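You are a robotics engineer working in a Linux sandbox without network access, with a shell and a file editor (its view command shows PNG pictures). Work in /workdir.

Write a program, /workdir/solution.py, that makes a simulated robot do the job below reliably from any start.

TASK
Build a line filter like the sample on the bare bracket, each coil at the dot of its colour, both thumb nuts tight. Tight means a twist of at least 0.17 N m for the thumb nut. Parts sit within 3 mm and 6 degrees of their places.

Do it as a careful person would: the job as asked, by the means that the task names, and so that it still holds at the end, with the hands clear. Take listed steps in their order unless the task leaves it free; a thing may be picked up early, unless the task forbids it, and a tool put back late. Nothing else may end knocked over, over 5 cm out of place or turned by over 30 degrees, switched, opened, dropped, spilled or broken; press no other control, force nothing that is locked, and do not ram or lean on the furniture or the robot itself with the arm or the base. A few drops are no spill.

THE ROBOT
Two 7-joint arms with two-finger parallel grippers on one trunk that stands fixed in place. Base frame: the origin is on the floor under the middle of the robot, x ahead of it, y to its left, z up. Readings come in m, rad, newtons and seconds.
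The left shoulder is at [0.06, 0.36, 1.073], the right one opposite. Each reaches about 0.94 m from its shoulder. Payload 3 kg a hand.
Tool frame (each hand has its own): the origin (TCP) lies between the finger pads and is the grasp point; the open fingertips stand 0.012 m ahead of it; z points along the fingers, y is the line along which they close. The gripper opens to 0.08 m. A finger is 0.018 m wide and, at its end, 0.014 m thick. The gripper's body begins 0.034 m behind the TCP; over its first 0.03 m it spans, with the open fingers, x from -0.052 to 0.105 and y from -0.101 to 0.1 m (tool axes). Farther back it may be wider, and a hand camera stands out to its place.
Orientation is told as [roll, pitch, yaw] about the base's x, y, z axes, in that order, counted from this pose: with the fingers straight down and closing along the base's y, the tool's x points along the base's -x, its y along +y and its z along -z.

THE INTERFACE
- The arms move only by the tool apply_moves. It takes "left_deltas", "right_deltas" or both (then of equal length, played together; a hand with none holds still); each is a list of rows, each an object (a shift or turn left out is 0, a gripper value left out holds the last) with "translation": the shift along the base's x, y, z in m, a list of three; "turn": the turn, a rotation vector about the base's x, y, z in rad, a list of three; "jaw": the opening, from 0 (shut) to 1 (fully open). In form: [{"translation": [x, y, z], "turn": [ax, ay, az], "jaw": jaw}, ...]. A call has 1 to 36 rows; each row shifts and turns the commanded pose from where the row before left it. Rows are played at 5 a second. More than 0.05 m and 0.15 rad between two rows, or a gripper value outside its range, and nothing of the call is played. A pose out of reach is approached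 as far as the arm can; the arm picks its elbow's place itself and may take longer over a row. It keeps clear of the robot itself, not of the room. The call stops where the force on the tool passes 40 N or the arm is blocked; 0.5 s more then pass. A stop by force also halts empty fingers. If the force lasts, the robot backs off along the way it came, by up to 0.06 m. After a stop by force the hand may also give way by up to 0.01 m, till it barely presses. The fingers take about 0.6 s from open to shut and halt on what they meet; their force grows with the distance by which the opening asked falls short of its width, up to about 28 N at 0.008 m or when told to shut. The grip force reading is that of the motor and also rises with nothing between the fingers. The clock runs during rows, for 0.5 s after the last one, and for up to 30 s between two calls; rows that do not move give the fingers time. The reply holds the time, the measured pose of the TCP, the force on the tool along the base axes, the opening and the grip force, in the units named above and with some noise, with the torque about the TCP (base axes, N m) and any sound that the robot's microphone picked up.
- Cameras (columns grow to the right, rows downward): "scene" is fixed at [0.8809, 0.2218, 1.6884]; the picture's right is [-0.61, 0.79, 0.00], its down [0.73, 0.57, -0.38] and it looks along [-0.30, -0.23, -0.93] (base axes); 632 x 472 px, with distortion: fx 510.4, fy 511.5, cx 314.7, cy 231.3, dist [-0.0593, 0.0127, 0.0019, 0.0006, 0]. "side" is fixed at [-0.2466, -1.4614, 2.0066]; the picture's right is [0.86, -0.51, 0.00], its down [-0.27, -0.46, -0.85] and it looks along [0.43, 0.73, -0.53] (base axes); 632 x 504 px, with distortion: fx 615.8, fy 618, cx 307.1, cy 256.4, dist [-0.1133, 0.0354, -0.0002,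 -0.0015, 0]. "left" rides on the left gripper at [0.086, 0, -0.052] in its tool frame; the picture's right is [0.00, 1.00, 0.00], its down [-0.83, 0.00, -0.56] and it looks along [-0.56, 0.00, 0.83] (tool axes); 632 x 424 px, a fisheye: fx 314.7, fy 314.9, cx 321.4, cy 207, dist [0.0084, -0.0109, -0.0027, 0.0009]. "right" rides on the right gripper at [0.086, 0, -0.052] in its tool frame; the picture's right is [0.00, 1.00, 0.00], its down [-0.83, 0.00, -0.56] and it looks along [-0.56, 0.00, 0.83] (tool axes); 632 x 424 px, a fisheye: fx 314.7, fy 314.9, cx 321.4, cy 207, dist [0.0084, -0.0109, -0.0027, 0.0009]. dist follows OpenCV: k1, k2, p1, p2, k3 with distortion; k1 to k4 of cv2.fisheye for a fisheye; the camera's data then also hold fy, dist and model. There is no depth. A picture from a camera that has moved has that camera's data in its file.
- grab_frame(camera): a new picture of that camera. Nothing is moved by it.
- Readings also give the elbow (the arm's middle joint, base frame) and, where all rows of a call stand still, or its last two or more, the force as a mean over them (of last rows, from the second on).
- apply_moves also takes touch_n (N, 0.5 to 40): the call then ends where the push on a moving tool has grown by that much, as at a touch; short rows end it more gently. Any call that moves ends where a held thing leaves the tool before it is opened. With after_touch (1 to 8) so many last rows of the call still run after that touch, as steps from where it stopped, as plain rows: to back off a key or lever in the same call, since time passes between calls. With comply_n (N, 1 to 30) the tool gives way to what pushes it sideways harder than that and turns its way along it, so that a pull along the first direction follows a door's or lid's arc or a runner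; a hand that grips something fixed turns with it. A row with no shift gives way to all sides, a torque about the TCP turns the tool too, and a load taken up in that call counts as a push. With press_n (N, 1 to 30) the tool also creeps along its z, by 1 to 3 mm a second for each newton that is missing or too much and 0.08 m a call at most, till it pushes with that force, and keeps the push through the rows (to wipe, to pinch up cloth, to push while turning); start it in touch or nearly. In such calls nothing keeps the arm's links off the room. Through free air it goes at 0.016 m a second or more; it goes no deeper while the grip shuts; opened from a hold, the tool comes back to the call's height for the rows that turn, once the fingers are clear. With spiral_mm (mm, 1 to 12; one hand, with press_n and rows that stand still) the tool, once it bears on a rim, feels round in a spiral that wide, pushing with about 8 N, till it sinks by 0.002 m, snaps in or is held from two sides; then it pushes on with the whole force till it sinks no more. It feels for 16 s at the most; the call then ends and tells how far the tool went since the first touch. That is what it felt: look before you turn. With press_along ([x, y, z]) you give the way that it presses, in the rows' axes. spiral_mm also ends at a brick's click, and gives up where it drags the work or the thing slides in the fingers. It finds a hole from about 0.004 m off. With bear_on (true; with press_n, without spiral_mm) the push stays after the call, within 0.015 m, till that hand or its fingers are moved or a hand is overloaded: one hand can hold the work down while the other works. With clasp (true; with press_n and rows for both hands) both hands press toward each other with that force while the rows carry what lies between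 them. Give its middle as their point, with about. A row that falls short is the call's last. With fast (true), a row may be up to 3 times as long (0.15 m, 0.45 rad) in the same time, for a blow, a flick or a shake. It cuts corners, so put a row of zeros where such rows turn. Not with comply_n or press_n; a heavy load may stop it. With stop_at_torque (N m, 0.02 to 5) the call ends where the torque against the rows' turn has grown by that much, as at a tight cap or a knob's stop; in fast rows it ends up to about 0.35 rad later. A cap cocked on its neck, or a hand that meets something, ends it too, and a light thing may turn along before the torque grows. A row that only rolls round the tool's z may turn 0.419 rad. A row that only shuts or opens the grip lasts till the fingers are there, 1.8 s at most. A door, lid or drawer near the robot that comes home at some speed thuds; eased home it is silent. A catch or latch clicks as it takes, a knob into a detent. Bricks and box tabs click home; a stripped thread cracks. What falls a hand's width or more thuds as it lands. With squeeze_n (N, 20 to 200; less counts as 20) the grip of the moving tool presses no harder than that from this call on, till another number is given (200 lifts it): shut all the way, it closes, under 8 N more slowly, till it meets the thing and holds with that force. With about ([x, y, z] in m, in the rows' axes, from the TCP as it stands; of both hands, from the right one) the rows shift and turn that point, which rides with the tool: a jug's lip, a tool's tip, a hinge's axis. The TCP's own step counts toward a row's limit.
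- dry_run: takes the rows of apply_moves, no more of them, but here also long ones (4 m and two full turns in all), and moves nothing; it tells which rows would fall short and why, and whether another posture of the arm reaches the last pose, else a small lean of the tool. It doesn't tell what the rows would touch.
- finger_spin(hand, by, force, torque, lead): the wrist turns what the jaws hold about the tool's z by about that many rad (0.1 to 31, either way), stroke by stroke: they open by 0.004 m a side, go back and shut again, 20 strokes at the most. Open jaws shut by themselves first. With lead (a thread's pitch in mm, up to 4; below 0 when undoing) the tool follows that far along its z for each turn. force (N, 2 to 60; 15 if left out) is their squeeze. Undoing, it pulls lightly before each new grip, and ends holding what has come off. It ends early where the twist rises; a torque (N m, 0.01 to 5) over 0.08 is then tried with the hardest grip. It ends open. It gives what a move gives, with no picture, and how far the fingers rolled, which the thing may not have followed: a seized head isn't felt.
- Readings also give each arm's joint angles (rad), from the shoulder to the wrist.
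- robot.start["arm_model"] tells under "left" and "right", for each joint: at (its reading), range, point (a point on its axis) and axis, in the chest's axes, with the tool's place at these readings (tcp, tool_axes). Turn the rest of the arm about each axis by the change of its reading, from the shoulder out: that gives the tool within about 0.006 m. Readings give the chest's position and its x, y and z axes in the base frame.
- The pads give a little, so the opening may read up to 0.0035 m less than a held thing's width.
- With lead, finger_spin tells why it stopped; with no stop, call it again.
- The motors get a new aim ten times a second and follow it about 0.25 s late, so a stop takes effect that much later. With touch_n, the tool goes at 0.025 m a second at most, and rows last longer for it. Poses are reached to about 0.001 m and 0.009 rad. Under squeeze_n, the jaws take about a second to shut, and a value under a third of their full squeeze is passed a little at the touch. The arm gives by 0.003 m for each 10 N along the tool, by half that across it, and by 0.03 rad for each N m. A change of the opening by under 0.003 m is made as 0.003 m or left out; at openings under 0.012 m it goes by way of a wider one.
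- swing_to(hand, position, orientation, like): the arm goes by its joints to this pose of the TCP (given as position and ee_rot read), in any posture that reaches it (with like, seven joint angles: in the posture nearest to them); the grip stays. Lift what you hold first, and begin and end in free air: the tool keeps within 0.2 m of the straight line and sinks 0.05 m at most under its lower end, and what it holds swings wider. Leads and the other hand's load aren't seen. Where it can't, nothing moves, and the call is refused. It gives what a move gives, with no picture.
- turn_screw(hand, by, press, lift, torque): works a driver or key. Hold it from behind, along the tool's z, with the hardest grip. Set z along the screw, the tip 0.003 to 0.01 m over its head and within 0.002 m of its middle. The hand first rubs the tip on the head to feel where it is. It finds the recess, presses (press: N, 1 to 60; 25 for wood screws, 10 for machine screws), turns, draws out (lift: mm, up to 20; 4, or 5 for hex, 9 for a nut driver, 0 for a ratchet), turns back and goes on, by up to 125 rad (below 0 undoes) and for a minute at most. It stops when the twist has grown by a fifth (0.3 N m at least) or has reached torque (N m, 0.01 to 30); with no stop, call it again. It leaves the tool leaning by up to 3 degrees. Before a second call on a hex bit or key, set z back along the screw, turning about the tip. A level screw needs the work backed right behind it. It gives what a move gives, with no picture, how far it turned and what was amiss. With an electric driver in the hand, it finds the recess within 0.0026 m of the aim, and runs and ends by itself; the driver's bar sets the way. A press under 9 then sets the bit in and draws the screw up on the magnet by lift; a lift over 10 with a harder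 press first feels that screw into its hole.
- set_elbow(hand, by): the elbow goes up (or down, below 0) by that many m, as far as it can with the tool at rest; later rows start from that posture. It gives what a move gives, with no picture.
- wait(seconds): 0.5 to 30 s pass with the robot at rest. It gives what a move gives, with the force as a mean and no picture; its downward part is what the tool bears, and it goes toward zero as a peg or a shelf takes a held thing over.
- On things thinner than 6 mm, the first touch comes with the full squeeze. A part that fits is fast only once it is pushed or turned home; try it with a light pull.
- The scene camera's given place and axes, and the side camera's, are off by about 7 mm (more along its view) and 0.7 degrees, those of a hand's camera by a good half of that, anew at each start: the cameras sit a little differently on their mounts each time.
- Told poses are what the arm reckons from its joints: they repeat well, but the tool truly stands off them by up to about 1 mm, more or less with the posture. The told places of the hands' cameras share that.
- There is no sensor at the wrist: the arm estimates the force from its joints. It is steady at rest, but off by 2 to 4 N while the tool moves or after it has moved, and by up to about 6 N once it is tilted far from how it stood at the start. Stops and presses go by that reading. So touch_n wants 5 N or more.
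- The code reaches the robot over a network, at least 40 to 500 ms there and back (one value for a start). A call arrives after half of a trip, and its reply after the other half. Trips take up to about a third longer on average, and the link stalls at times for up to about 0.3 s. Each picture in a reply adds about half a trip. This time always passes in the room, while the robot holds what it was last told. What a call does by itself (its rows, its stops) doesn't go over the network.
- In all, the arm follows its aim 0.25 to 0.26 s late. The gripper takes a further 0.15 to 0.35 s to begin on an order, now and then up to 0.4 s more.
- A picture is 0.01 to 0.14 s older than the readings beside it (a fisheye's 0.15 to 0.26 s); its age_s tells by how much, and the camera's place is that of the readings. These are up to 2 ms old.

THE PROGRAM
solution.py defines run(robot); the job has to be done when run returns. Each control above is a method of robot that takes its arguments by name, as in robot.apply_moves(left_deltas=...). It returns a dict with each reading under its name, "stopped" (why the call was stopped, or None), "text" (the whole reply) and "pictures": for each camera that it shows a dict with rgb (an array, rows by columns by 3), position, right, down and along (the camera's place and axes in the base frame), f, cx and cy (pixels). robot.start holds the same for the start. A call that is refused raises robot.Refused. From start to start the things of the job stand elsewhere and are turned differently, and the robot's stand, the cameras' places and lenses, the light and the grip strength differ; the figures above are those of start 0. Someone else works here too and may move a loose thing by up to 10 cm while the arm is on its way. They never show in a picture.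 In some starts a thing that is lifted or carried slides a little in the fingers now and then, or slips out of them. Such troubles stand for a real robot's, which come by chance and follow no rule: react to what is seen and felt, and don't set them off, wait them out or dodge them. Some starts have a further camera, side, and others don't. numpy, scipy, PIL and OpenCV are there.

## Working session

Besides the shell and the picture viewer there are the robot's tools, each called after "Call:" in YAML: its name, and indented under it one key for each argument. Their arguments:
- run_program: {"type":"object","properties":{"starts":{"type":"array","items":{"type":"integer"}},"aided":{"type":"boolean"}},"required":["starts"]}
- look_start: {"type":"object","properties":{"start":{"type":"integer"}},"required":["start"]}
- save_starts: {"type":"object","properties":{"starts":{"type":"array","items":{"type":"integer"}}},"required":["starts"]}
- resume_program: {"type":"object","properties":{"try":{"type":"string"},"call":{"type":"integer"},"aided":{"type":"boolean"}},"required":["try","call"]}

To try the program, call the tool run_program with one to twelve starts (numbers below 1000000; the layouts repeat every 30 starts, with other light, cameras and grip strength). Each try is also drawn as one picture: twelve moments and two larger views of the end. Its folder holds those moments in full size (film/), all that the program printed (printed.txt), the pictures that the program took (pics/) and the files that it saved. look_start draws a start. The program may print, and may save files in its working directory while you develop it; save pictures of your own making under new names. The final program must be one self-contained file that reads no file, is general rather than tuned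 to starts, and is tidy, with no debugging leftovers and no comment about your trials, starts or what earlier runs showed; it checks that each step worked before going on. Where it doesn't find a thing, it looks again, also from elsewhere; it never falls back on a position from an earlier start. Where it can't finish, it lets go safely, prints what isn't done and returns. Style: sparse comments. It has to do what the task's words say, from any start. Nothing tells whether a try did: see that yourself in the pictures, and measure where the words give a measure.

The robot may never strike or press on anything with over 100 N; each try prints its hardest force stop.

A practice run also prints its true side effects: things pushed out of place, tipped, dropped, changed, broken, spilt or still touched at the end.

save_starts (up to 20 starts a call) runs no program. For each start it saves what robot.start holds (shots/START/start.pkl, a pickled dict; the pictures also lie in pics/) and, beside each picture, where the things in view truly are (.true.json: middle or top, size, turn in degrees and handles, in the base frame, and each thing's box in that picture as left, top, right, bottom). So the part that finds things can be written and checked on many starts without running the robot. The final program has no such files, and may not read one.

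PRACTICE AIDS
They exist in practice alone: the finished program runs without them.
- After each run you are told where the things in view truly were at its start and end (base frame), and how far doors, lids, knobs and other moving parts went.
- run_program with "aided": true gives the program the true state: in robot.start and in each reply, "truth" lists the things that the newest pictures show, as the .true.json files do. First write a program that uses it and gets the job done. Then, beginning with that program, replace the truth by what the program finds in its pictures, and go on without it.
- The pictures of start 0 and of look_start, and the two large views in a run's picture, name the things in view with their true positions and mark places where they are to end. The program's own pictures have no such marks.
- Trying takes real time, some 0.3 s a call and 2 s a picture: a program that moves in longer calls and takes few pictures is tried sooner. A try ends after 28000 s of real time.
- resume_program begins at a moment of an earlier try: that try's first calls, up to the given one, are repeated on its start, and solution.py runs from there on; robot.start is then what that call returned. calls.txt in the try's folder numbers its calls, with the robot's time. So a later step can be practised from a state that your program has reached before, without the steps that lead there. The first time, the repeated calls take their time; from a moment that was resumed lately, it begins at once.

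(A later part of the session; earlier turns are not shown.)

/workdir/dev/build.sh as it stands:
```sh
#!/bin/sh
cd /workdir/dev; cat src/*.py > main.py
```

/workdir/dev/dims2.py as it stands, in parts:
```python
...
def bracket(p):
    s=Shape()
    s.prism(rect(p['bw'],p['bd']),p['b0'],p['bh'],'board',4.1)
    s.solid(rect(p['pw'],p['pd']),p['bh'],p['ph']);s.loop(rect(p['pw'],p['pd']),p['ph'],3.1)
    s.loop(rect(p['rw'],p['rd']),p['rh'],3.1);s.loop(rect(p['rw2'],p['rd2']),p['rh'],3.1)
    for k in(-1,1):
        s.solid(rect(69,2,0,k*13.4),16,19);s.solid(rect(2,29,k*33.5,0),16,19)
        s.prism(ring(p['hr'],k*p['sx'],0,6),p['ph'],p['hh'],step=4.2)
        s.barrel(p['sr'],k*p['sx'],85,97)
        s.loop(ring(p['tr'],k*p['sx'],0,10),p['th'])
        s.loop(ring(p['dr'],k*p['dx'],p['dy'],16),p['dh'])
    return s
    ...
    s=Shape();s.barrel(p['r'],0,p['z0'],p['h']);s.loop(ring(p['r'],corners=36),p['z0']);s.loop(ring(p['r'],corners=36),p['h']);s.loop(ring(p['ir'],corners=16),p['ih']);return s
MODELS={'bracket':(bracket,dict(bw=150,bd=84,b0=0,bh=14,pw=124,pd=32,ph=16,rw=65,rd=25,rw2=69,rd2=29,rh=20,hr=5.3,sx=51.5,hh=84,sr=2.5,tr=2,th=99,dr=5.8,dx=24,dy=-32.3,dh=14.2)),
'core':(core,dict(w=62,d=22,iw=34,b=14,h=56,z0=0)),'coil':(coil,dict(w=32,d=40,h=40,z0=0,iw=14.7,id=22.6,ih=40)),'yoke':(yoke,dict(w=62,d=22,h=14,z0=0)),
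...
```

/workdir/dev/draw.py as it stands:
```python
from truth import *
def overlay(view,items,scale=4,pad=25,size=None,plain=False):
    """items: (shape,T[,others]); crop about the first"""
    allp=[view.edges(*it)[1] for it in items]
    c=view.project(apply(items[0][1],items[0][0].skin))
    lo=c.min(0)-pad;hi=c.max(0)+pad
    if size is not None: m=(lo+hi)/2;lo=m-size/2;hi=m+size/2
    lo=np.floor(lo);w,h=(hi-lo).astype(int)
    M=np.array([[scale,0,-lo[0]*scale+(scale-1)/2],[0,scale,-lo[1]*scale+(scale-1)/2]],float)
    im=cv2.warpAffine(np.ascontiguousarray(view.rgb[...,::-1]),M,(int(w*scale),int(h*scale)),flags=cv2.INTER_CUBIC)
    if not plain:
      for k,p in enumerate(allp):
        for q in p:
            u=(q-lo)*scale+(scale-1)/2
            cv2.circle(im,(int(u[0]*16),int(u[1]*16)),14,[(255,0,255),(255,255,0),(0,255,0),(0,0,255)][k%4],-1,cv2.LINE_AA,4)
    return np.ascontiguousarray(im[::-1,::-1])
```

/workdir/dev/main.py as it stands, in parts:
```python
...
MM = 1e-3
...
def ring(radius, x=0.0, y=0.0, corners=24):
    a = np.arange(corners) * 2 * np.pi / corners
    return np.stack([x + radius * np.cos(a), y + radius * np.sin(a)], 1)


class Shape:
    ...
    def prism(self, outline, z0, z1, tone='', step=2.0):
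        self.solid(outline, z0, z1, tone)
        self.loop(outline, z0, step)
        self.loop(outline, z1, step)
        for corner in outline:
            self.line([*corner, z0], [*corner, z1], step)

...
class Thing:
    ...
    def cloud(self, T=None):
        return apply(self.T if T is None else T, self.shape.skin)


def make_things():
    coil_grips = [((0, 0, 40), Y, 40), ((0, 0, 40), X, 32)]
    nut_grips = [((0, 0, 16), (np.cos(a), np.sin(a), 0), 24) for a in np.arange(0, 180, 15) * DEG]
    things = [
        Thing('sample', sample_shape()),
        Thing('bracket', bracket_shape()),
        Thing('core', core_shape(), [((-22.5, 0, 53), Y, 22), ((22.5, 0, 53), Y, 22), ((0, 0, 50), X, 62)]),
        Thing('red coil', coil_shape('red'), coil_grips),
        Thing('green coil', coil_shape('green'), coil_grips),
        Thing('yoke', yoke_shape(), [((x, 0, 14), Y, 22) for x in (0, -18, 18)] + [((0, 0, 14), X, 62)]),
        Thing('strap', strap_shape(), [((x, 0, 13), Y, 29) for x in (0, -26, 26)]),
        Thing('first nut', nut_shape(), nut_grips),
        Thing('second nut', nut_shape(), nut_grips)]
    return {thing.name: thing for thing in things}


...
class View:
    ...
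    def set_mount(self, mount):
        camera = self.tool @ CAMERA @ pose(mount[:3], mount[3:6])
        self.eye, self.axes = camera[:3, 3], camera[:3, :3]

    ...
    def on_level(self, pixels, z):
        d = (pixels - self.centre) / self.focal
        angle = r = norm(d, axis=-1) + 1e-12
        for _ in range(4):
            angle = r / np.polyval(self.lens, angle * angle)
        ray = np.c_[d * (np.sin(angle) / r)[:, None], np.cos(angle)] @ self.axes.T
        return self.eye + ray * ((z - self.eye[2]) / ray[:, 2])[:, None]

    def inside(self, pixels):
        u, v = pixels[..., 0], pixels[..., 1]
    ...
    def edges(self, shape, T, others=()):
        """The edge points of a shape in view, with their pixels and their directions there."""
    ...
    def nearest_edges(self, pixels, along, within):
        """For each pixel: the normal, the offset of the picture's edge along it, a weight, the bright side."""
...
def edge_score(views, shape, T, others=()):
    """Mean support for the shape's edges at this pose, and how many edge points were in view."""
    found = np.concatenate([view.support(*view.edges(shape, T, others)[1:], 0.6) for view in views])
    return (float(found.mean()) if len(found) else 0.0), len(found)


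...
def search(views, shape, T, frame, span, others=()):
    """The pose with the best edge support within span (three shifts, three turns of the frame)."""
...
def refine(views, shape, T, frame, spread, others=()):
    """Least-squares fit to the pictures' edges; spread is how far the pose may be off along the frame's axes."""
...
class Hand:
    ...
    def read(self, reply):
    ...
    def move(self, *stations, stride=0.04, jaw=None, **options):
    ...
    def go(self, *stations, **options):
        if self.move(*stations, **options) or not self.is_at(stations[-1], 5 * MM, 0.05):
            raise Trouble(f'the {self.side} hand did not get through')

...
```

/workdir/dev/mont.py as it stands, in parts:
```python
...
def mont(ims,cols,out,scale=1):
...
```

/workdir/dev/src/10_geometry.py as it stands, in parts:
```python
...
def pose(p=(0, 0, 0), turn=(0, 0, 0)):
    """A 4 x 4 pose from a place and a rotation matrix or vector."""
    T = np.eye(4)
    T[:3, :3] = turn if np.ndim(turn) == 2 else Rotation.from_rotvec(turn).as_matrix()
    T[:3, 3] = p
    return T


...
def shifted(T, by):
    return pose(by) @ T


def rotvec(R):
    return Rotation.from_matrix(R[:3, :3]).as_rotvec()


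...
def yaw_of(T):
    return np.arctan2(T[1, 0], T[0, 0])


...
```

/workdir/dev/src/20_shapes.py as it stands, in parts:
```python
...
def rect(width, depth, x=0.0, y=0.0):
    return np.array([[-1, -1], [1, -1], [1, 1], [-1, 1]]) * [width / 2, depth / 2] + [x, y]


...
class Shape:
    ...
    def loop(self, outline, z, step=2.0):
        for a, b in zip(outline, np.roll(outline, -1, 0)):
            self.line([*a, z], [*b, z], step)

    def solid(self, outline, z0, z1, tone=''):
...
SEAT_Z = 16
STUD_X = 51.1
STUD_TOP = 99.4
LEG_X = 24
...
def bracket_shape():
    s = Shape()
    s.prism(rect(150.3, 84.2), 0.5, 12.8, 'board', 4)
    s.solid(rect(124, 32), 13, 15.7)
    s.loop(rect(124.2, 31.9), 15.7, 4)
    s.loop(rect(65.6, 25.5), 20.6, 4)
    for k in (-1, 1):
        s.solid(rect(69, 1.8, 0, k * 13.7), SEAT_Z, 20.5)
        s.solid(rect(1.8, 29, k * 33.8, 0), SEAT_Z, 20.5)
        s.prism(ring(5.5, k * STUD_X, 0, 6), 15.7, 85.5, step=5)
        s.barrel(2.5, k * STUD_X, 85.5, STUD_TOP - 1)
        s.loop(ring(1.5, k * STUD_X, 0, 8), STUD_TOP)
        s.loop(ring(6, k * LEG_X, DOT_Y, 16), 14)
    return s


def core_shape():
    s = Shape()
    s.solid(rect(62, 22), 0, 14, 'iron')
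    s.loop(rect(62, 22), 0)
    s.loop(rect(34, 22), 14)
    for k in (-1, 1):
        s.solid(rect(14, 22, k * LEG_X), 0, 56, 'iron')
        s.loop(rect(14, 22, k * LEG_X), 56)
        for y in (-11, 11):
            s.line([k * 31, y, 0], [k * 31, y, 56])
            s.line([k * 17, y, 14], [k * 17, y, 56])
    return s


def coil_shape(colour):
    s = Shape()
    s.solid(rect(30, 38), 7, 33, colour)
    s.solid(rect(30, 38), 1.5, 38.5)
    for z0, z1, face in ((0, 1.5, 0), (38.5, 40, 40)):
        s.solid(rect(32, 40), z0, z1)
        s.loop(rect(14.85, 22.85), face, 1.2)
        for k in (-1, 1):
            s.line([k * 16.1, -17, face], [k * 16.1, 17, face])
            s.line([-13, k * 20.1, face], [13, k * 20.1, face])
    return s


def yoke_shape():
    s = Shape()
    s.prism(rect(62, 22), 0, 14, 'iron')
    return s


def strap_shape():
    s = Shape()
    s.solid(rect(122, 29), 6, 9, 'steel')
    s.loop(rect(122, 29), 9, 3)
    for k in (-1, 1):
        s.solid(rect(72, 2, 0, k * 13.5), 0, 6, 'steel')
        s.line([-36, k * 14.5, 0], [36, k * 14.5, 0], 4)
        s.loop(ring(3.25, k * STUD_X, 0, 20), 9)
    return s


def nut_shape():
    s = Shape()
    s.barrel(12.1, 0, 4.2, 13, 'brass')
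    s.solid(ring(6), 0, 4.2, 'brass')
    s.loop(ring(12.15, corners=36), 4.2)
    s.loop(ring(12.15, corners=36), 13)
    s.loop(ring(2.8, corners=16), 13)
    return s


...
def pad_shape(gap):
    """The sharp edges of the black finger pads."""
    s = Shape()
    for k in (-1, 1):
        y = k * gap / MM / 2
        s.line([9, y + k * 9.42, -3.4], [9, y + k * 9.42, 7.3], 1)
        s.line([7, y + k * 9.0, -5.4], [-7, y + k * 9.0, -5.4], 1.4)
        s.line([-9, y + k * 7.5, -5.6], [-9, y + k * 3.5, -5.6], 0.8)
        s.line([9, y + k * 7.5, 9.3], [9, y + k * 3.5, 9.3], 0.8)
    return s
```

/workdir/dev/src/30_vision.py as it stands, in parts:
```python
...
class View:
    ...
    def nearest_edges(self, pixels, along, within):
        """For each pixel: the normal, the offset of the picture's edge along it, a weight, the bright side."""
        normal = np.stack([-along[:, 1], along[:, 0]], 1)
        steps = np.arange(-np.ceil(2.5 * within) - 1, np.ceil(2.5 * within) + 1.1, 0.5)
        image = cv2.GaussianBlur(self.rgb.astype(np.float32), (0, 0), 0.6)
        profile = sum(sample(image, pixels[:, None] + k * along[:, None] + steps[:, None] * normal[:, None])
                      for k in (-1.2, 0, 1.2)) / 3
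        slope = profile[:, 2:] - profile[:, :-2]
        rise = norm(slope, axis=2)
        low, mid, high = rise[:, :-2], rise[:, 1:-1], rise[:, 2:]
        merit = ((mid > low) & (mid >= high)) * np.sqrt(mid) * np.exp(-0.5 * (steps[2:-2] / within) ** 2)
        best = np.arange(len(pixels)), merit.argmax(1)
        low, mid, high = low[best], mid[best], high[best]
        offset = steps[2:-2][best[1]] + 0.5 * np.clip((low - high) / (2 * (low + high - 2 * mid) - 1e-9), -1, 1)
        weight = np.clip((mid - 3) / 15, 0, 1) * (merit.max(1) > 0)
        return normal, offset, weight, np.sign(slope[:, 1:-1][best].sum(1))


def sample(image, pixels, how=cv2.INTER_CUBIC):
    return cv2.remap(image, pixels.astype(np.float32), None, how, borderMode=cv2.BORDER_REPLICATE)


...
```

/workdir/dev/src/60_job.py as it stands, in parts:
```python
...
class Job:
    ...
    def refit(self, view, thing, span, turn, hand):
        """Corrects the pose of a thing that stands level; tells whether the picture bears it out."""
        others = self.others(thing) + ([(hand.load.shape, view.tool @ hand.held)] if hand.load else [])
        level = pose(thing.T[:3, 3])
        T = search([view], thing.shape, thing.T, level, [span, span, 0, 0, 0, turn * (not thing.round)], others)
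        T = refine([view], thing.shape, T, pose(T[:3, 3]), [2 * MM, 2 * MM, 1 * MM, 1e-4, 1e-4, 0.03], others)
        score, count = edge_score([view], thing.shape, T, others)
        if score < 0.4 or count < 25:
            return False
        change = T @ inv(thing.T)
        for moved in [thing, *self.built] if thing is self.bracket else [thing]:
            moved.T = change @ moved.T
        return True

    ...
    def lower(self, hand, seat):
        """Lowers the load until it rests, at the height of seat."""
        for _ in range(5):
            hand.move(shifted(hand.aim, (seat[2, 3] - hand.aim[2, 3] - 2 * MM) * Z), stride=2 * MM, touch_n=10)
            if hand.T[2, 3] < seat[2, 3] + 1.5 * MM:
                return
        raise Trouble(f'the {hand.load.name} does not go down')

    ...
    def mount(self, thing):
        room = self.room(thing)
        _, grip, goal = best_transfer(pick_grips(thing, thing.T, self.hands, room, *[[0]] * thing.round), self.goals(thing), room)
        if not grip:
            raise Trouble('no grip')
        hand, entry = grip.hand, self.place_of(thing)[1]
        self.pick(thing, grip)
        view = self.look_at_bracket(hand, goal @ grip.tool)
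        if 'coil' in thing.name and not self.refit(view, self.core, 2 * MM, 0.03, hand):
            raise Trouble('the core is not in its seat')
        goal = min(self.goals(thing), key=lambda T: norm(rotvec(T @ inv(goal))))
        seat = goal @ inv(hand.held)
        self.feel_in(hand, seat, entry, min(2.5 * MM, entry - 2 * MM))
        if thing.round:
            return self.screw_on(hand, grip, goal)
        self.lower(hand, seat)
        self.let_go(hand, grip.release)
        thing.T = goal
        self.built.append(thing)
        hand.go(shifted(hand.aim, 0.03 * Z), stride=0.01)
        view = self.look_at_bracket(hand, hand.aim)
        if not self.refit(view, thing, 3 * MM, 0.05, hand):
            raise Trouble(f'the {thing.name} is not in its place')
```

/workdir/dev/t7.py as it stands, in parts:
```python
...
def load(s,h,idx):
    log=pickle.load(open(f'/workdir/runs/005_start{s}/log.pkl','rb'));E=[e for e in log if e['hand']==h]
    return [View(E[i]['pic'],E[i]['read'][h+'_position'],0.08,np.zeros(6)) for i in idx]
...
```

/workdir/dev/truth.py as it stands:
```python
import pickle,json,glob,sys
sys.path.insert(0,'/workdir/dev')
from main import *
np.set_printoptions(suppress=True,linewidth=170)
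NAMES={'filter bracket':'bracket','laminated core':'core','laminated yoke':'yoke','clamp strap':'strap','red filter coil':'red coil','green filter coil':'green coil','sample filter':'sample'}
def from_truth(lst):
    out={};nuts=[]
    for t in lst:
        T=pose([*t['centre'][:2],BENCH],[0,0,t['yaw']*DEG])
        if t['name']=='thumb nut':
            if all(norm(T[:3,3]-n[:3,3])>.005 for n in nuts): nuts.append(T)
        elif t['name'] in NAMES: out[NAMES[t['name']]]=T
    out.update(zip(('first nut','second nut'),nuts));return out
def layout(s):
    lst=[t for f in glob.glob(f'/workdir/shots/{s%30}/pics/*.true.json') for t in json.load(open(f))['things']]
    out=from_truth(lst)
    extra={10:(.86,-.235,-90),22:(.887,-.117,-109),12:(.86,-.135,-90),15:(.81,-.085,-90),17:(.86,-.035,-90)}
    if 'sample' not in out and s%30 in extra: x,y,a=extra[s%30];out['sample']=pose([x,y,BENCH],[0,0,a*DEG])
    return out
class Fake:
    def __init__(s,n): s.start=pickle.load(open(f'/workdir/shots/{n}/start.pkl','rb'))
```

```bash
cd /workdir/runs; tail -5 009_start2/calls.txt | cut -c1-400; ls 009_start2/film; cd ../dev; cat > t12.py <<'E'
from draw import *;from mont import mont
d=pickle.load(open('../runs/009_start15/log.pkl','rb'));print(d['mounts']);W=make_things();e=d['log'][9];v=e['view'];B=d['W']['bracket']
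oth=[(W['core'].shape,v.tool@e['held'])]
for dz in(-.002,-.001,0,.001):
    T=shifted(B,(BENCH+dz-B[2,3])*Z);T=search([v],W['bracket'].shape,T,pose(T[:3,3]),[.004,.004,0,0,0,.03],oth);T=refine([v],W['bracket'].shape,T,pose(T[:3,3]),[.002,.002,.001,1e-4,1e-4,.03],oth);print(T[:3,3]*1e3,edge_score([v],W['bracket'].shape,T,oth))
a=overlay(v,[(W['bracket'].shape,B,oth),oth[0]],scale=2,size=330)
import glob
f=sorted(glob.glob('../runs/009_start2/film/*'))
mont([a,cv2.imread(f[-1])],2,'v.png')
E
python3 t12.py
```

```text
103 170.4 s apply_moves
104 172.1 s apply_moves
105 173.3 s apply_moves
106 174.7 s apply_moves
107 178.9 s apply_moves
00_0s.png
01_11s.png
02_29s.png
03_40s.png
04_59s.png
05_70s.png
06_90s.png
07_102s.png
08_121s.png
09_139s.png
10_168s.png
11_179s.png
{'left': (array([-0.00024003,  0.00235464, -0.00266301, -0.00639547, -0.00270021, -0.00160421]), np.float64(0.7601303699532768)), 'right': (array([-0.00181816,  0.00304958,  0.00653462, -0.00568677, -0.0009043 , -0.00152968]), np.float64(0.7597297241398213))}
[674.24465857 211.51910817 758.10814237] (0.6725170044851796, 432)
[674.24430593 211.5322007  758.27856889] (0.6760193644525189, 431)
[674.26122849 211.55310848 758.40373751] (0.6822286244159796, 431)
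[674.27363306 211.57474601 758.53956326] (0.6823135250288771, 431)
```

View /workdir/dev/v.png

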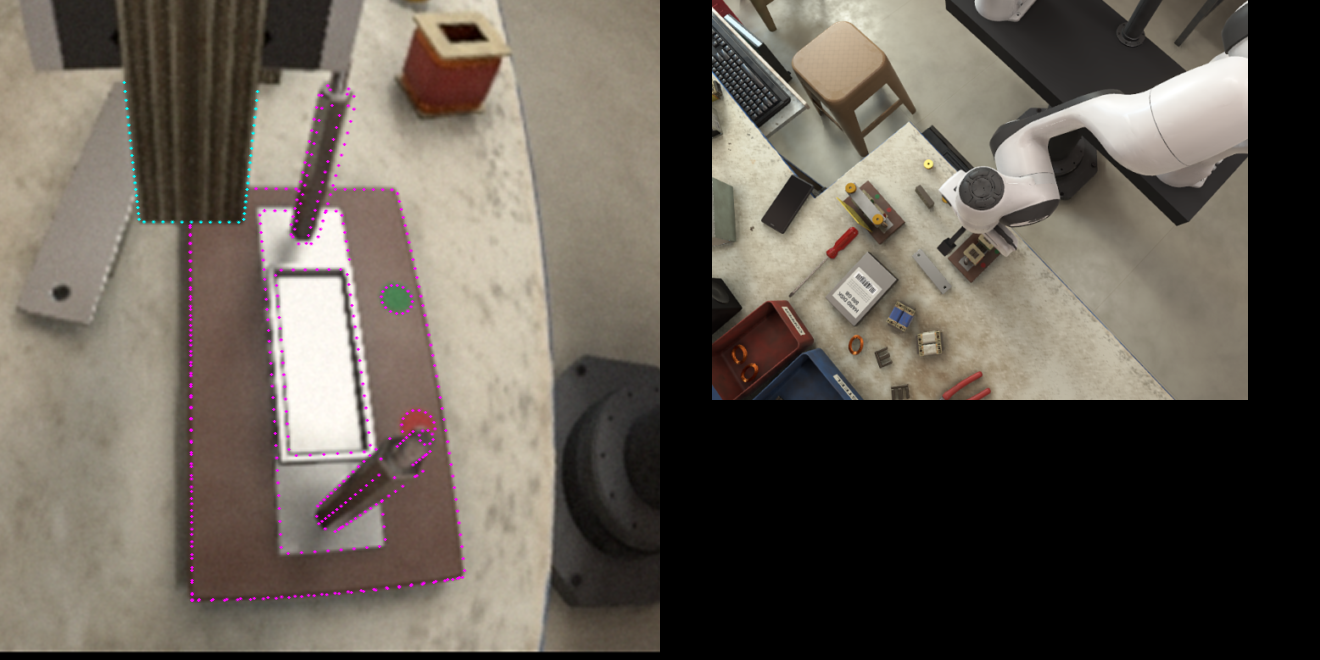

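```bash
cd /workdir/dev; cat > t13.py <<'E'
from draw import *;from mont import mont
d=pickle.load(open('../runs/009_start15/log.pkl','rb'));W=make_things();e=d['log'][9];v=e['view'];B=d['W']['bracket'];sh=W['bracket'].shape
oth=[(W['core'].shape,v.tool@e['held'])]
V=[x['view'] for x in d['log'][:4]]
for x in V: x.set_mount(d['mounts']['left'][0])
T=search(V,sh,B,pose(B[:3,3]),[.003,.003,0,0,0,.02]);
for _ in range(2):T=refine(V,sh,T,pose(T[:3,3]),[.002,.002,.002,1e-4,1e-4,.03])
print('survey',T[:3,3]*1e3,yaw_of(T)/DEG,yaw_of(B)/DEG)
T6=B
for _ in range(3):T6=refine([v],sh,T6,pose(T6[:3,3]),[.002,.002,.002,.02,.02,.03],oth)
print('6dof',T6[:3,3]*1e3,rotvec(T6@inv(B))/DEG,edge_score([v],sh,T6,oth))
mont([overlay(v,[(sh,T,oth)],scale=3,size=300)[:,250:750],overlay(v,[(sh,T6,oth)],scale=3,size=300)[:,250:750]],2,'v.png')
E
python3 t13.py
```

```text
survey [675.24956697 211.91817333 760.28347761] -76.87712424169976 -76.85175872711129
6dof [674.20405937 211.48908098 758.11851343] [-0.14526182  0.1551306  -0.02502597] (0.6797549328159748, 433)
```

View /workdir/dev/v.png

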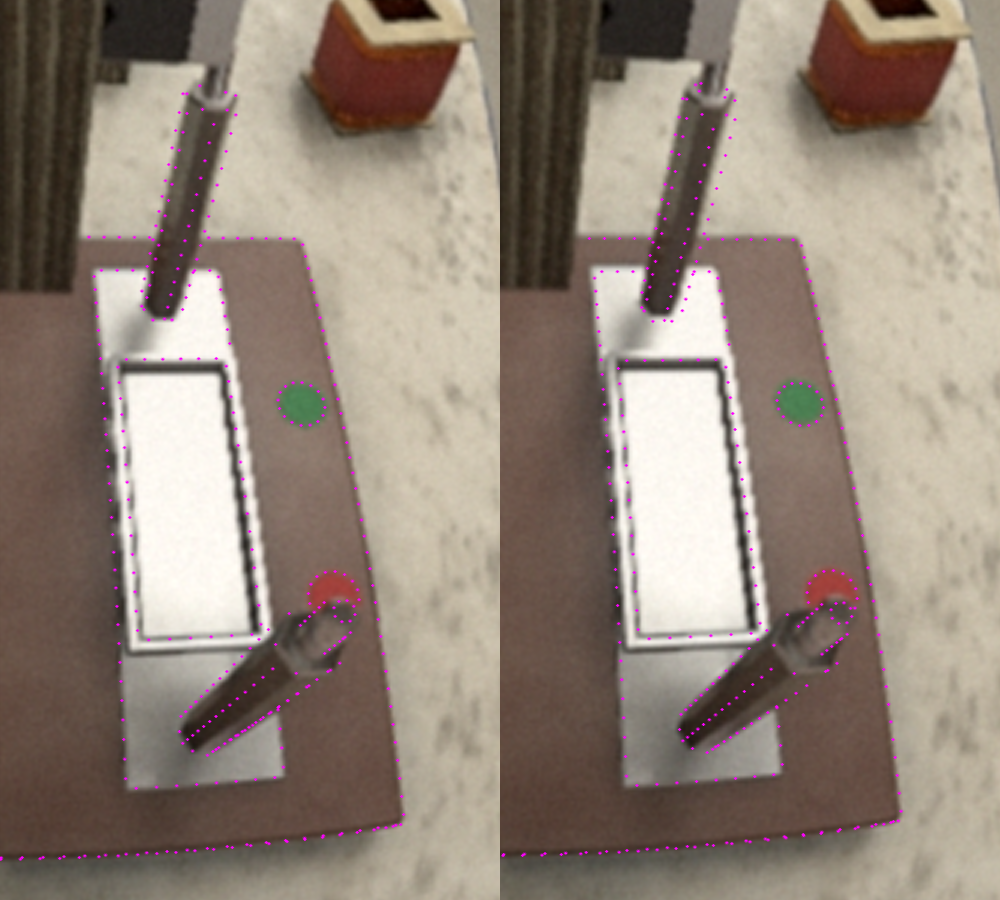

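```bash
cd /workdir/dev; cat > t14.py <<'E'
from draw import *
import main
W=make_things()
sets=[]
for run in('009_start15','009_start2','009_start4','008_start9','008_start18','007_start3'):
    d=pickle.load(open(f'../runs/{run}/log.pkl','rb'));m=d['mounts']['left'][0] if 'mounts' in d else d['mount']
    V=[x['view'] for x in d['log'][:4]]
    for x in V: x.set_mount(m)
    sets.append((run,V,layout(int(run.split('start')[1])),[e['view'] for e in d['log'][9:10]] if '009' in run else [e['view'] for e in d['log'] if e['tag']=='bracket'][::2],d))
for g in(1,1.6,2.2):
  print('gamma',g)
  for run,V,L,C,d in sets:
    out=[]
    def G(v):
        v=copy.copy(v);v.fields={};v.rgb=(255*(v.rgb/255.)**g).astype(np.float32);return v
    for n in('bracket','core','green coil'):
        sh=W[n].shape;T=search(V,sh,L[n],L[n],[.003,.003,0,0,0,.03]);V2=[G(v) for v in V]
        for _ in range(2):T=refine(V2,sh,T,pose(T[:3,3]),[.002,.002,.002,1e-4,1e-4,.03])
        r=[]
        for v in V2:
            P,uv,al=v.edges(sh,T)
            if len(P):
                nr,off,w,b=v.nearest_edges(uv,al,1.);r+=list((off*b)[(w>.5)&(abs(off)<1.2)])
        zs=[]
        for v in V2+([G(c) for c in C] if n=='bracket' else []):
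            T1=T
            for _ in range(2):T1=refine([v],sh,T1,pose(T1[:3,3]),[.004,.004,.004,1e-4,1e-4,.03])
            zs.append((T1-T)[2,3]*1e3)
        out.append(f'{n[:4]} b={np.median(r):.2f} dz={np.mean(zs[:4]):.2f} {np.round(zs[4:],1) if n=="bracket" else ""}')
    print(' ',run,*out)
E
python3 t14.py
```

```text
gamma 1
  009_start15 brac b=-0.02 dz=-0.42 [-2.1] core b=-0.16 dz=-0.38  gree b=-0.20 dz=-0.94 
  009_start2 brac b=-0.13 dz=-0.76 [0.5] core b=-0.28 dz=0.50  gree b=-0.19 dz=-0.83 
  009_start4 brac b=-0.28 dz=-1.76 [-0.1] core b=-0.25 dz=-1.83  gree b=-0.11 dz=-0.83 
  008_start9 brac b=-0.14 dz=-0.43 [-0.1 -0.3  0.1] core b=-0.37 dz=-0.50  gree b=-0.42 dz=-1.17 
  008_start18 brac b=-0.12 dz=-2.38 [-0.3 -0.3 -0.2] core b=-0.46 dz=-0.58  gree b=-0.22 dz=-1.37 
  007_start3 brac b=-0.05 dz=-0.04 [] core b=-0.26 dz=0.83  gree b=-0.22 dz=-0.52 
gamma 1.6
  009_start15 brac b=0.04 dz=-0.50 [-2.1] core b=-0.06 dz=-0.38  gree b=-0.02 dz=-0.01 
  009_start2 brac b=-0.13 dz=-0.77 [0.3] core b=-0.20 dz=0.72  gree b=-0.04 dz=0.73 
  009_start4 brac b=-0.24 dz=-1.92 [-0.2] core b=-0.14 dz=-1.41  gree b=0.03 dz=-0.29 
  008_start9 brac b=-0.05 dz=-0.62 [-0.2 -0.4 -0. ] core b=-0.28 dz=-0.28  gree b=-0.13 dz=-0.03 
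  008_start18 brac b=-0.08 dz=-2.87 [-0.3 -0.4 -0.3] core b=-0.37 dz=-0.32  gree b=-0.05 dz=-0.36 
  007_start3 brac b=0.04 dz=0.01 [] core b=-0.13 dz=0.85  gree b=-0.05 dz=0.25 
gamma 2.2
  009_start15 brac b=0.11 dz=-0.54 [-0.5] core b=0.04 dz=-0.34  gree b=0.12 dz=0.50 
  009_start2 brac b=-0.10 dz=-0.72 [0.1] core b=-0.10 dz=0.60  gree b=0.05 dz=1.70 
  009_start4 brac b=-0.24 dz=-1.76 [-0.2] core b=-0.04 dz=-1.10  gree b=0.13 dz=0.07 
  008_start9 brac b=0.05 dz=-0.63 [-0.2 -0.4  0. ] core b=-0.17 dz=-0.01  gree b=0.07 dz=0.82 
  008_start18 brac b=-0.00 dz=-2.79 [-0.2 -0.4 -0.2] core b=-0.28 dz=-0.14  gree b=0.07 dz=0.21 
  007_start3 brac b=0.10 dz=0.04 [] core b=-0.03 dz=0.69  gree b=0.07 dz=0.78 
```

```bash
cd /workdir/dev; python3 - <<'E'
p='src/30_vision.py';s=open(p).read()
s=s.replace("""        image = cv2.GaussianBlur(self.rgb.astype(np.float32), (0, 0), 0.6)
        profile = sum(sample(image, pixels[:, None] + k * along[:, None] + steps[:, None] * normal[:, None])
                      for k in (-1.2, 0, 1.2)) / 3
        slope = profile[:, 2:] - profile[:, :-2]
""","""        light = cv2.GaussianBlur(self.rgb.astype(np.float32) ** 2, (0, 0), 0.6)
        profile = sum(sample(light, pixels[:, None] + k * along[:, None] + steps[:, None] * normal[:, None])
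                      for k in (-1.2, 0, 1.2)) / 3
        slope = (profile[:, 2:] - profile[:, :-2]) / (2 * np.sqrt(abs(profile).mean(1, keepdims=True) + 100))
""")
open(p,'w').write(s)
p='dims2.py';s=open(p).read()
s=s.replace("s.prism(ring(p['hr'],k*p['sx'],0,6),","s.prism(ring(p['hr'],0,0,6)@[[0,1],[-1,0]]+[k*p['sx'],0],")
s=s.replace("hr=5.3,sx=51.5,hh=84","hr=5.5,sx=51.,hh=85.5").replace("tr=2,th=99","tr=1.5,th=99.3").replace("bh=14","bh=13")
open(p,'w').write(s)
E
sh build.sh; python3 dims2.py core yoke strap nut coil bracket; python3 t7.py; python3 - <<'E'
import cv2
im=cv2.imread('/workdir/dev/v.png');cv2.imwrite('/workdir/dev/v.png',im[660:1320,:1320])
E
```

```text
core ['w', 'd', 'iw', 'b', 'h', 'z0']
2 [62.26 21.96 34.13 14.18 56.4   0.05] bias -0.04 per [0.16 0.12 0.08]
9 [62.34 21.97 34.08 14.17 56.33 -0.14] bias -0.09 per [0.14 0.16 0.05]
18 [62.3  21.94 34.07 13.65 55.83 -0.48] bias -0.06 per [0.11 0.08 0.05]
yoke ['w', 'd', 'h', 'z0']
2 [62.47 22.04 14.45  0.53] bias -0.11 per [0.07 0.03 0.03]
strap ['w', 'd', 'h', 'h2', 'z0', 'r', 'sx', 'hh']
2 [122.38  28.93   9.16   6.     0.44   3.41  51.34   9.41] bias 0.3 per [0.04 0.07 0.05]
9 [122.66  29.07   8.94   6.     0.16   3.36  51.34   8.99] bias 0.16 per [0.05 0.12 0.06]
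18 [121.69  28.11   8.73   6.1   -1.53   3.2   51.5    9.  ] bias 0.05 per [0.1  0.12 0.04]
nut ['r', 'z0', 'h', 'ir', 'ih']
2 [12.24  4.62 13.1   2.84 13.43] bias 0.27 per [0.12 0.12 0.06]
2 [12.23  4.47 13.13  2.85 13.34] bias 0.22 per [0.11 0.08 0.04]
9 [12.05  4.33 13.42  2.2  13.  ] bias 0.25 per [0.08 0.02 0.04]
9 [12.26  4.44 12.95  2.85 13.2 ] bias 0.16 per [0.05 0.19 0.09]
18 [12.23  3.78 12.45  2.82 12.61] bias 0.2 per [0.06 0.04 0.01]
18 [12.19  3.92 12.64  2.84 12.79] bias 0.18 per [0.13 0.12 0.05]
coil ['w', 'd', 'h', 'z0', 'iw', 'id', 'ih']
2 [32.25 40.32 40.29  0.24 15.02 23.03 40.28] bias 0.07 per [0.07 0.19 0.07]
2 [32.22 40.27 40.47  0.16 15.06 23.03 40.48] bias 0.01 per [0.14 0.09 0.06]
9 [32.29 40.36 40.08  0.46 14.98 23.   40.12] bias 0.1 per [0.08 0.14 0.07]
18 [32.23 40.25 39.75 -0.23 14.98 22.99 39.79] bias 0.09 per [0.12 0.08 0.08]
18 [32.22 40.22 39.87 -0.31 14.98 22.97 39.88] bias 0.09 per [0.12 0.12 0.04]
bracket ['bw', 'bd', 'b0', 'bh', 'pw', 'pd', 'ph', 'rw', 'rd', 'rw2', 'rd2', 'rh', 'hr', 'sx', 'hh', 'sr', 'tr', 'th', 'dr', 'dx', 'dy', 'dh']
2 [150.59  84.07  -0.06  12.8  123.95  32.08  16.18  65.6   25.52  69.17  29.22  21.01   5.04  51.18  85.76   2.49   1.52  99.69   6.03  24.05 -32.09  14.15] bias 0.05 per [0.14 0.24 0.07]
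9 [150.33  84.47   0.77  12.76 124.65  31.64  15.36  65.82  25.64  69.36  29.52  20.58   5.09  51.3   85.66   2.54   1.53  99.49   5.95  24.1  -32.17  14.12] bias -0.05 per [0.11 0.21 0.07]
18 [150.17  84.17   0.9   12.62 124.2   31.66  15.14  65.52  25.48  69.18  29.26  20.5    5.04  51.17  85.24   2.49   1.53  99.05   6.01  24.01 -32.05  13.74] bias 0.04 per [0.11 0.15 0.04]
0 left [ 0.6 -2.4  6.  -1.8 -4.1  0.4  0. ] [-0.   0.4  0.1  1.   0.4 -1.7  0.6] True [ 0.59 -0.01 -0.12  0.95] 0.97 0.9
0 right [-2.6  4.7  6.9  4.5  5.3  1.4  0.1] [-0.2 -0.1 -0.1  0.   0.7 -1.3 -1. ] True [-0.06 -0.12  0.47 -0.3 ] 0.96 1.0
2 left [ 3.5 -1.5 -6.8 -3.  10.2  5.3  0.2] [-0.1  0.1  0.   0.2  0.4 -0.8  0.4] True [ 0.22 -0.17  0.31  0.2 ] 0.97 0.9
2 right [ 1.5 -1.  -6.1 -1.3  5.5  9.3 -0.4] [-0.   0.2  0.2  0.2  0.2  1.7  0.7] True [0.53 0.01 0.4  0.15] 0.92 0.7
7 left [ -3.7  -1.9  -5.8 -15.2   3.6   6.8   0.4] [ 0.1  0.2  0.3  0.1  0.2 -0.8  1.2] True [0.63 0.08 0.24 0.51] 0.97 1.1
7 right [-1.3 -4.7 -3.1 -3.2  4.2 -2.7  0.1] [-0.1  0.1 -0.1  0.7  0.3 -0.3  0.1] True [ 0.   -0.16  0.24  0.26] 0.97 0.9
10 left [-5.3 -2.5  4.8 -6.7  2.1  5.4  0.8] [ 0.   0.3  0.2 -1.   0.6 -3.2  4.2] True [0.61 0.16 0.34 0.89] 0.97 1.7
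10 right [-2.8 -0.6 -1.1  1.3 -0.9 -5.3 -0.5] [ 0.1  0.1  0.2 -0.  -0.2 -0.2  1.9] True [ 0.45 -0.01  0.17  0.14] 0.96 1.3
13 left [-0.9 -2.1 -9.   1.   2.  -2.1 -1.2] [-0.4  0.3 -0.2  1.7  1.8 -1.3 -1.2] True [ 0.08 -0.45 -0.14  0.48] 0.97 0.9
13 right [ 1.5 -2.7 -3.  -8.1  5.2  2.1 -0.3] [ 0.1  0.1  0.2 -0.2 -0.2  0.1  2.8] True [0.37 0.14 0.26 0.09] 0.95 0.9
22 left [ 1.5  2.2 -2.1  2.1  5.8  1.2 -1.1] [-0.   0.1  0.   0.7 -0.3 -1.1  0.6] True [ 0.28 -0.14  0.17  0.19] 0.98 0.8
22 right [2.  4.  6.4 5.3 3.5 2.3 0.3] [ 0.  -0.  -0.  -0.1 -0.6 -1.  -0.2] True [-0.   -0.03  0.16 -0.1 ] 0.98 0.7
```

View /workdir/dev/v.png

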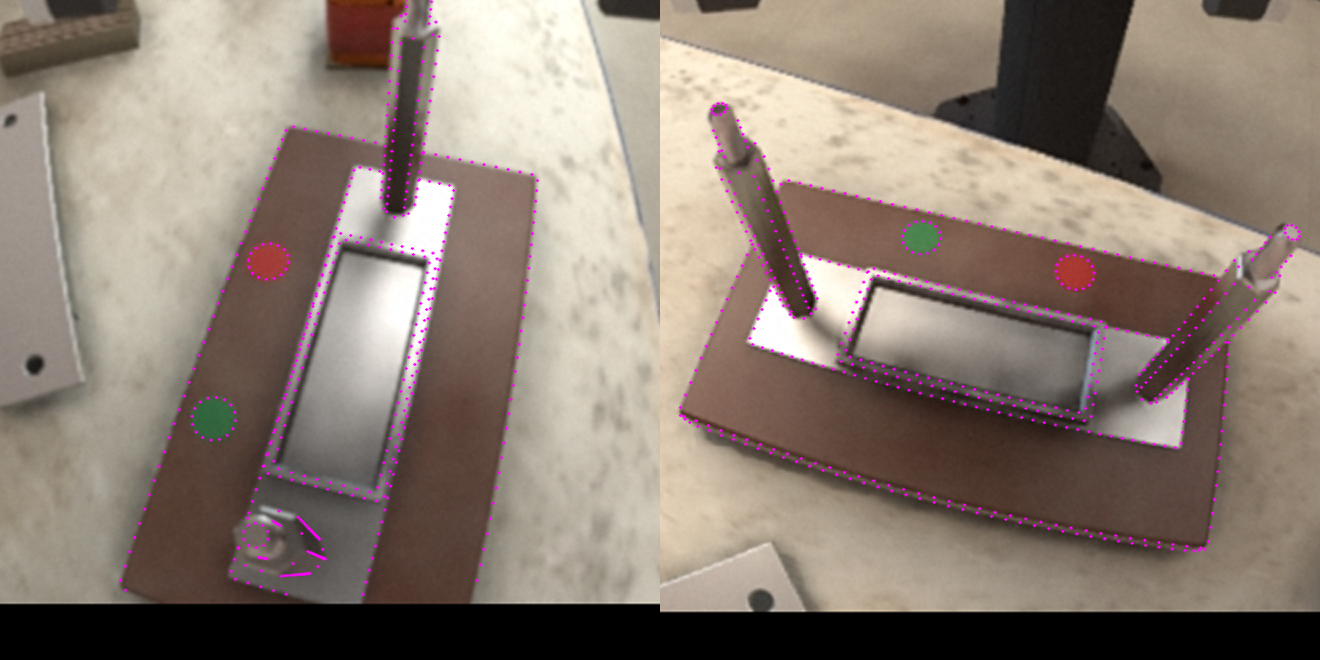

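```bash
cd /workdir/dev; python3 - <<'E'
p='src/20_shapes.py';s=open(p).read()
s=s.replace("s.prism(ring(5.5, k * STUD_X, 0, 6), 15.7, 85.5, step=5)","s.prism(ring(5.05, 0, k * STUD_X, 6)[::-1, ::-1], 15.7, 85.5, step=5)")
s=s.replace("rect(14.85, 22.85)","rect(15, 23)").replace("ring(3.25, k","ring(3.3, k").replace("12.15, corners","12.2, corners").replace("STUD_X = 51.1","STUD_X = 51.2")
s=s.replace("y + k * 9.42","y + k * 9.52").replace("7.5, 9.3], [9, y + k * 3.5, 9.3]","7.5, 9.4], [9, y + k * 3.5, 9.4]")
s=s.replace("""    s.solid(rect(62, 22), 0, 14, 'iron')
    s.loop(rect(62, 22), 0)""","""    s.solid(rect(62, 22), 0, 14, 'iron')
    s.loop(rect(62.2, 22), 0)""").replace("s.loop(rect(14, 22, k * LEG_X), 56)","s.loop(rect(14.1, 22, k * 24.07), 56)").replace("s.prism(rect(62, 22), 0, 14, 'iron')","s.prism(rect(62.25, 22), 0, 14, 'iron')").replace("s.loop(rect(122, 29), 9, 3)","s.loop(rect(122.35, 29), 9, 3)")
open(p,'w').write(s)
p='src/60_job.py';s=open(p).read()
s=s.replace("""        level = pose(thing.T[:3, 3])
        T = search([view], thing.shape, thing.T, level, [span, span, 0, 0, 0, turn * (not thing.round)], others)
        T = refine([view], thing.shape, T, pose(T[:3, 3]), [2 * MM, 2 * MM, 1 * MM, 1e-4, 1e-4, 0.03], others)
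""","""        T = thing.T if thing in self.built else shifted(thing.T, (hand.bench - thing.cloud()[:, 2].min()) * Z)
        T = search([view], thing.shape, T, pose(T[:3, 3]), [span, span, 0, 0, 0, turn * (not thing.round)], others)
        T = refine([view], thing.shape, T, pose(T[:3, 3]), [2 * MM, 2 * MM, 0.35 * MM, 1e-4, 1e-4, 0.03], others)
""")
s=s.replace("s.prism(rect(150.3, 84.2), 0.5","s.prism(rect(150.3, 84.2), 0")
s=s.replace("""        for _ in range(5):
            hand.move(shifted(hand.aim, (seat[2, 3] - hand.aim[2, 3] - 2 * MM) * Z), stride=2 * MM, touch_n=10)
            if hand.T[2, 3] < seat[2, 3] + 1.5 * MM:
                return
""","""        for _ in range(4):
            hand.move(shifted(hand.aim, (seat[2, 3] - hand.aim[2, 3] - MM) * Z), stride=2 * MM, touch_n=10)
            if hand.T[2, 3] < seat[2, 3] + 2 * MM:
                return
            hand.go(shifted(hand.T, 2 * MM * Z))
""")
s=s.replace("            return self.screw_on(hand, grip, goal)","            return hand, grip, goal, seat")
open(p,'w').write(s)
p='src/20_shapes.py';s=open(p).read()
s=s.replace("s.prism(rect(150.3, 84.2), 0.5","s.prism(rect(150.3, 84.2), 0")
open(p,'w').write(s)
E
sh build.sh
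```

```text
(no output)
```

Call:
run_program:
  starts: [15,1,29]
  aided: true

```text
start 15: the program ran to its end; ended at 169 s after 94 calls; force stops 0; side effects: none; picture: runs/010_start15/film.png
truly, at the start (base frame, m): filter bracket middle [0.676, 0.213, 0.81], turned -77.0 degrees; laminated core middle [0.813, 0.32, 0.788], turned -105.0 degrees; laminated yoke middle [0.721, 0.038, 0.767], turned -83.0 degrees; clamp strap middle [0.768, 0.152, 0.764], turned -90.0 degrees; red filter coil middle [0.626, 0.05, 0.78], turned -65.0 degrees; green filter coil middle [0.683, 0.341, 0.78], turned 111.0 degrees; thumb nut middle [0.639, -0.039, 0.766], turned 25.0 degrees; thumb nut middle [0.715, -0.036, 0.766], turned -139.0 degrees
truly, at the end (base frame, m): filter bracket middle [0.676, 0.213, 0.81], turned -77.0 degrees; laminated core middle [0.675, 0.213, 0.804], turned -77.0 degrees; laminated yoke middle [0.721, 0.038, 0.767], turned -83.0 degrees; clamp strap middle [0.768, 0.152, 0.764], turned -90.0 degrees; red filter coil middle [0.67, 0.236, 0.81], turned -77.0 degrees; green filter coil middle [0.681, 0.19, 0.81], turned 102.0 degrees; thumb nut middle [0.639, -0.039, 0.766], turned 25.0 degrees; thumb nut middle [0.715, -0.036, 0.766], turned -139.0 degrees; choke core middle [0.915, 0.208, 0.778], turned -70.0 degrees; copper coil middle [0.915, 0.221, 0.778], turned -70.0 degrees; copper coil middle [0.923, 0.198, 0.778], turned -70.0 degrees; sample filter middle [0.799, -0.037, 0.827], turned -94.0 degrees; copper coil middle [0.902, 0.29, 0.778], turned -125.0 degrees; choke core middle [0.906, 0.303, 0.778], turned -125.0 degrees; steel yoke middle [0.944, 0.219, 0.778], turned -70.0 degrees; steel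 yoke middle [0.931, 0.285, 0.778], turned -125.0 degrees
no grip

start 1: the program ran to its end; ended at 206 s after 116 calls; force stops 0; side effects: wj nut1 is still touched; picture: runs/010_start1/film.png
truly, at the start (base frame, m): filter bracket middle [0.606, 0.231, 0.81], turned -103.0 degrees; laminated core middle [0.742, 0.304, 0.788], turned 2.0 degrees; laminated yoke middle [0.648, 0.089, 0.767], turned -55.0 degrees; clamp strap middle [0.738, 0.197, 0.764], turned 126.0 degrees; red filter coil middle [0.57, 0.089, 0.78], turned 73.0 degrees; green filter coil middle [0.719, 0.379, 0.78], turned -5.0 degrees; thumb nut middle [0.6, -0.023, 0.766], turned -125.0 degrees; thumb nut middle [0.666, -0.006, 0.766], turned 62.0 degrees; sample filter middle [0.76, -0.035, 0.827], turned -90.0 degrees
truly, at the end (base frame, m): filter bracket middle [0.606, 0.232, 0.81], turned -103.0 degrees; laminated core middle [0.605, 0.232, 0.804], turned -103.0 degrees; laminated yoke middle [0.648, 0.089, 0.767], turned -55.0 degrees; clamp strap middle [0.738, 0.197, 0.764], turned 126.0 degrees; red filter coil middle [0.611, 0.255, 0.81], turned -103.0 degrees; green filter coil middle [0.6, 0.208, 0.81], turned -104.0 degrees; thumb nut middle [0.624, 0.067, 0.766], turned -144.0 degrees; thumb nut middle [0.666, -0.006, 0.766], turned 62.0 degrees; sample filter middle [0.76, -0.035, 0.827], turned -90.0 degrees; choke core middle [0.865, 0.208, 0.778], turned -70.0 degrees; copper coil middle [0.873, 0.198, 0.778], turned -70.0 degrees; hard disk middle [0.9, 0.095, 0.773], turned -84.0 degrees; copper coil middle [0.865, 0.221, 0.778], turned -70.0 degrees; steel yoke middle [0.894, 0.219, 0.778], turned -70.0 degrees; flat screwdriver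 middle [0.933, -0.02, 0.772], turned 5.0 degrees; copper coil middle [0.852, 0.29, 0.778], turned -125.0 degrees
something is in the way at the yoke

start 29: the program ran to its end; ended at 88 s after 50 calls; force stops 0; side effects: none; picture: runs/010_start29/film.png
truly, at the start (base frame, m): filter bracket middle [0.598, 0.031, 0.81], turned -88.0 degrees; laminated core middle [0.684, -0.105, 0.788], turned 78.0 degrees; laminated yoke middle [0.59, -0.276, 0.767], turned -66.0 degrees; clamp strap middle [0.743, 0.0, 0.764], turned 23.0 degrees; red filter coil middle [0.616, -0.096, 0.78], turned -62.0 degrees; green filter coil middle [0.612, 0.168, 0.78], turned -88.0 degrees; thumb nut middle [0.636, -0.156, 0.766], turned -155.0 degrees; thumb nut middle [0.661, -0.237, 0.766], turned -83.0 degrees; choke core middle [0.856, 0.103, 0.778], turned -125.0 degrees; copper coil middle [0.852, 0.09, 0.778], turned -125.0 degrees; copper coil middle [0.866, 0.111, 0.778], turned -125.0 degrees; steel yoke middle [0.881, 0.085, 0.778], turned -125.0 degrees; copper coil middle [0.865, 0.021, 0.778], turned -70.0 degrees; choke core middle [0.865, 0.008, 0.778], turned -70.0 degrees; pliers middle [0.904, 0.222, 0.768], turned -15.0 degrees; copper coil middle [0.873, -0.002, 0.778], turned -70.0 degrees
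truly, at the end (base frame, m): filter bracket middle [0.598, 0.031, 0.81], turned -88.0 degrees; laminated core middle [0.598, 0.032, 0.804], turned 92.0 degrees; laminated yoke middle [0.59, -0.276, 0.767], turned -66.0 degrees; clamp strap middle [0.743, 0.0, 0.764], turned 23.0 degrees; red filter coil middle [0.616, -0.096, 0.78], turned -62.0 degrees; green filter coil middle [0.612, 0.168, 0.78], turned -88.0 degrees; thumb nut middle [0.636, -0.156, 0.766], turned -155.0 degrees; thumb nut middle [0.661, -0.237, 0.766], turned -83.0 degrees; copper coil middle [0.852, 0.09, 0.778], turned -125.0 degrees; choke core middle [0.856, 0.103, 0.778], turned -125.0 degrees; copper coil middle [0.866, 0.111, 0.778], turned -125.0 degrees; copper coil middle [0.865, 0.021, 0.778], turned -70.0 degrees; choke core middle [0.865, 0.008, 0.778], turned -70.0 degrees; steel yoke middle [0.881, 0.085, 0.778], turned -125.0 degrees; copper coil middle [0.873, -0.002, 0.778], turned -70.0 degrees; steel yoke middle [0.894, 0.019, 0.778], turned -70.0 degrees
the core is not in its place
```

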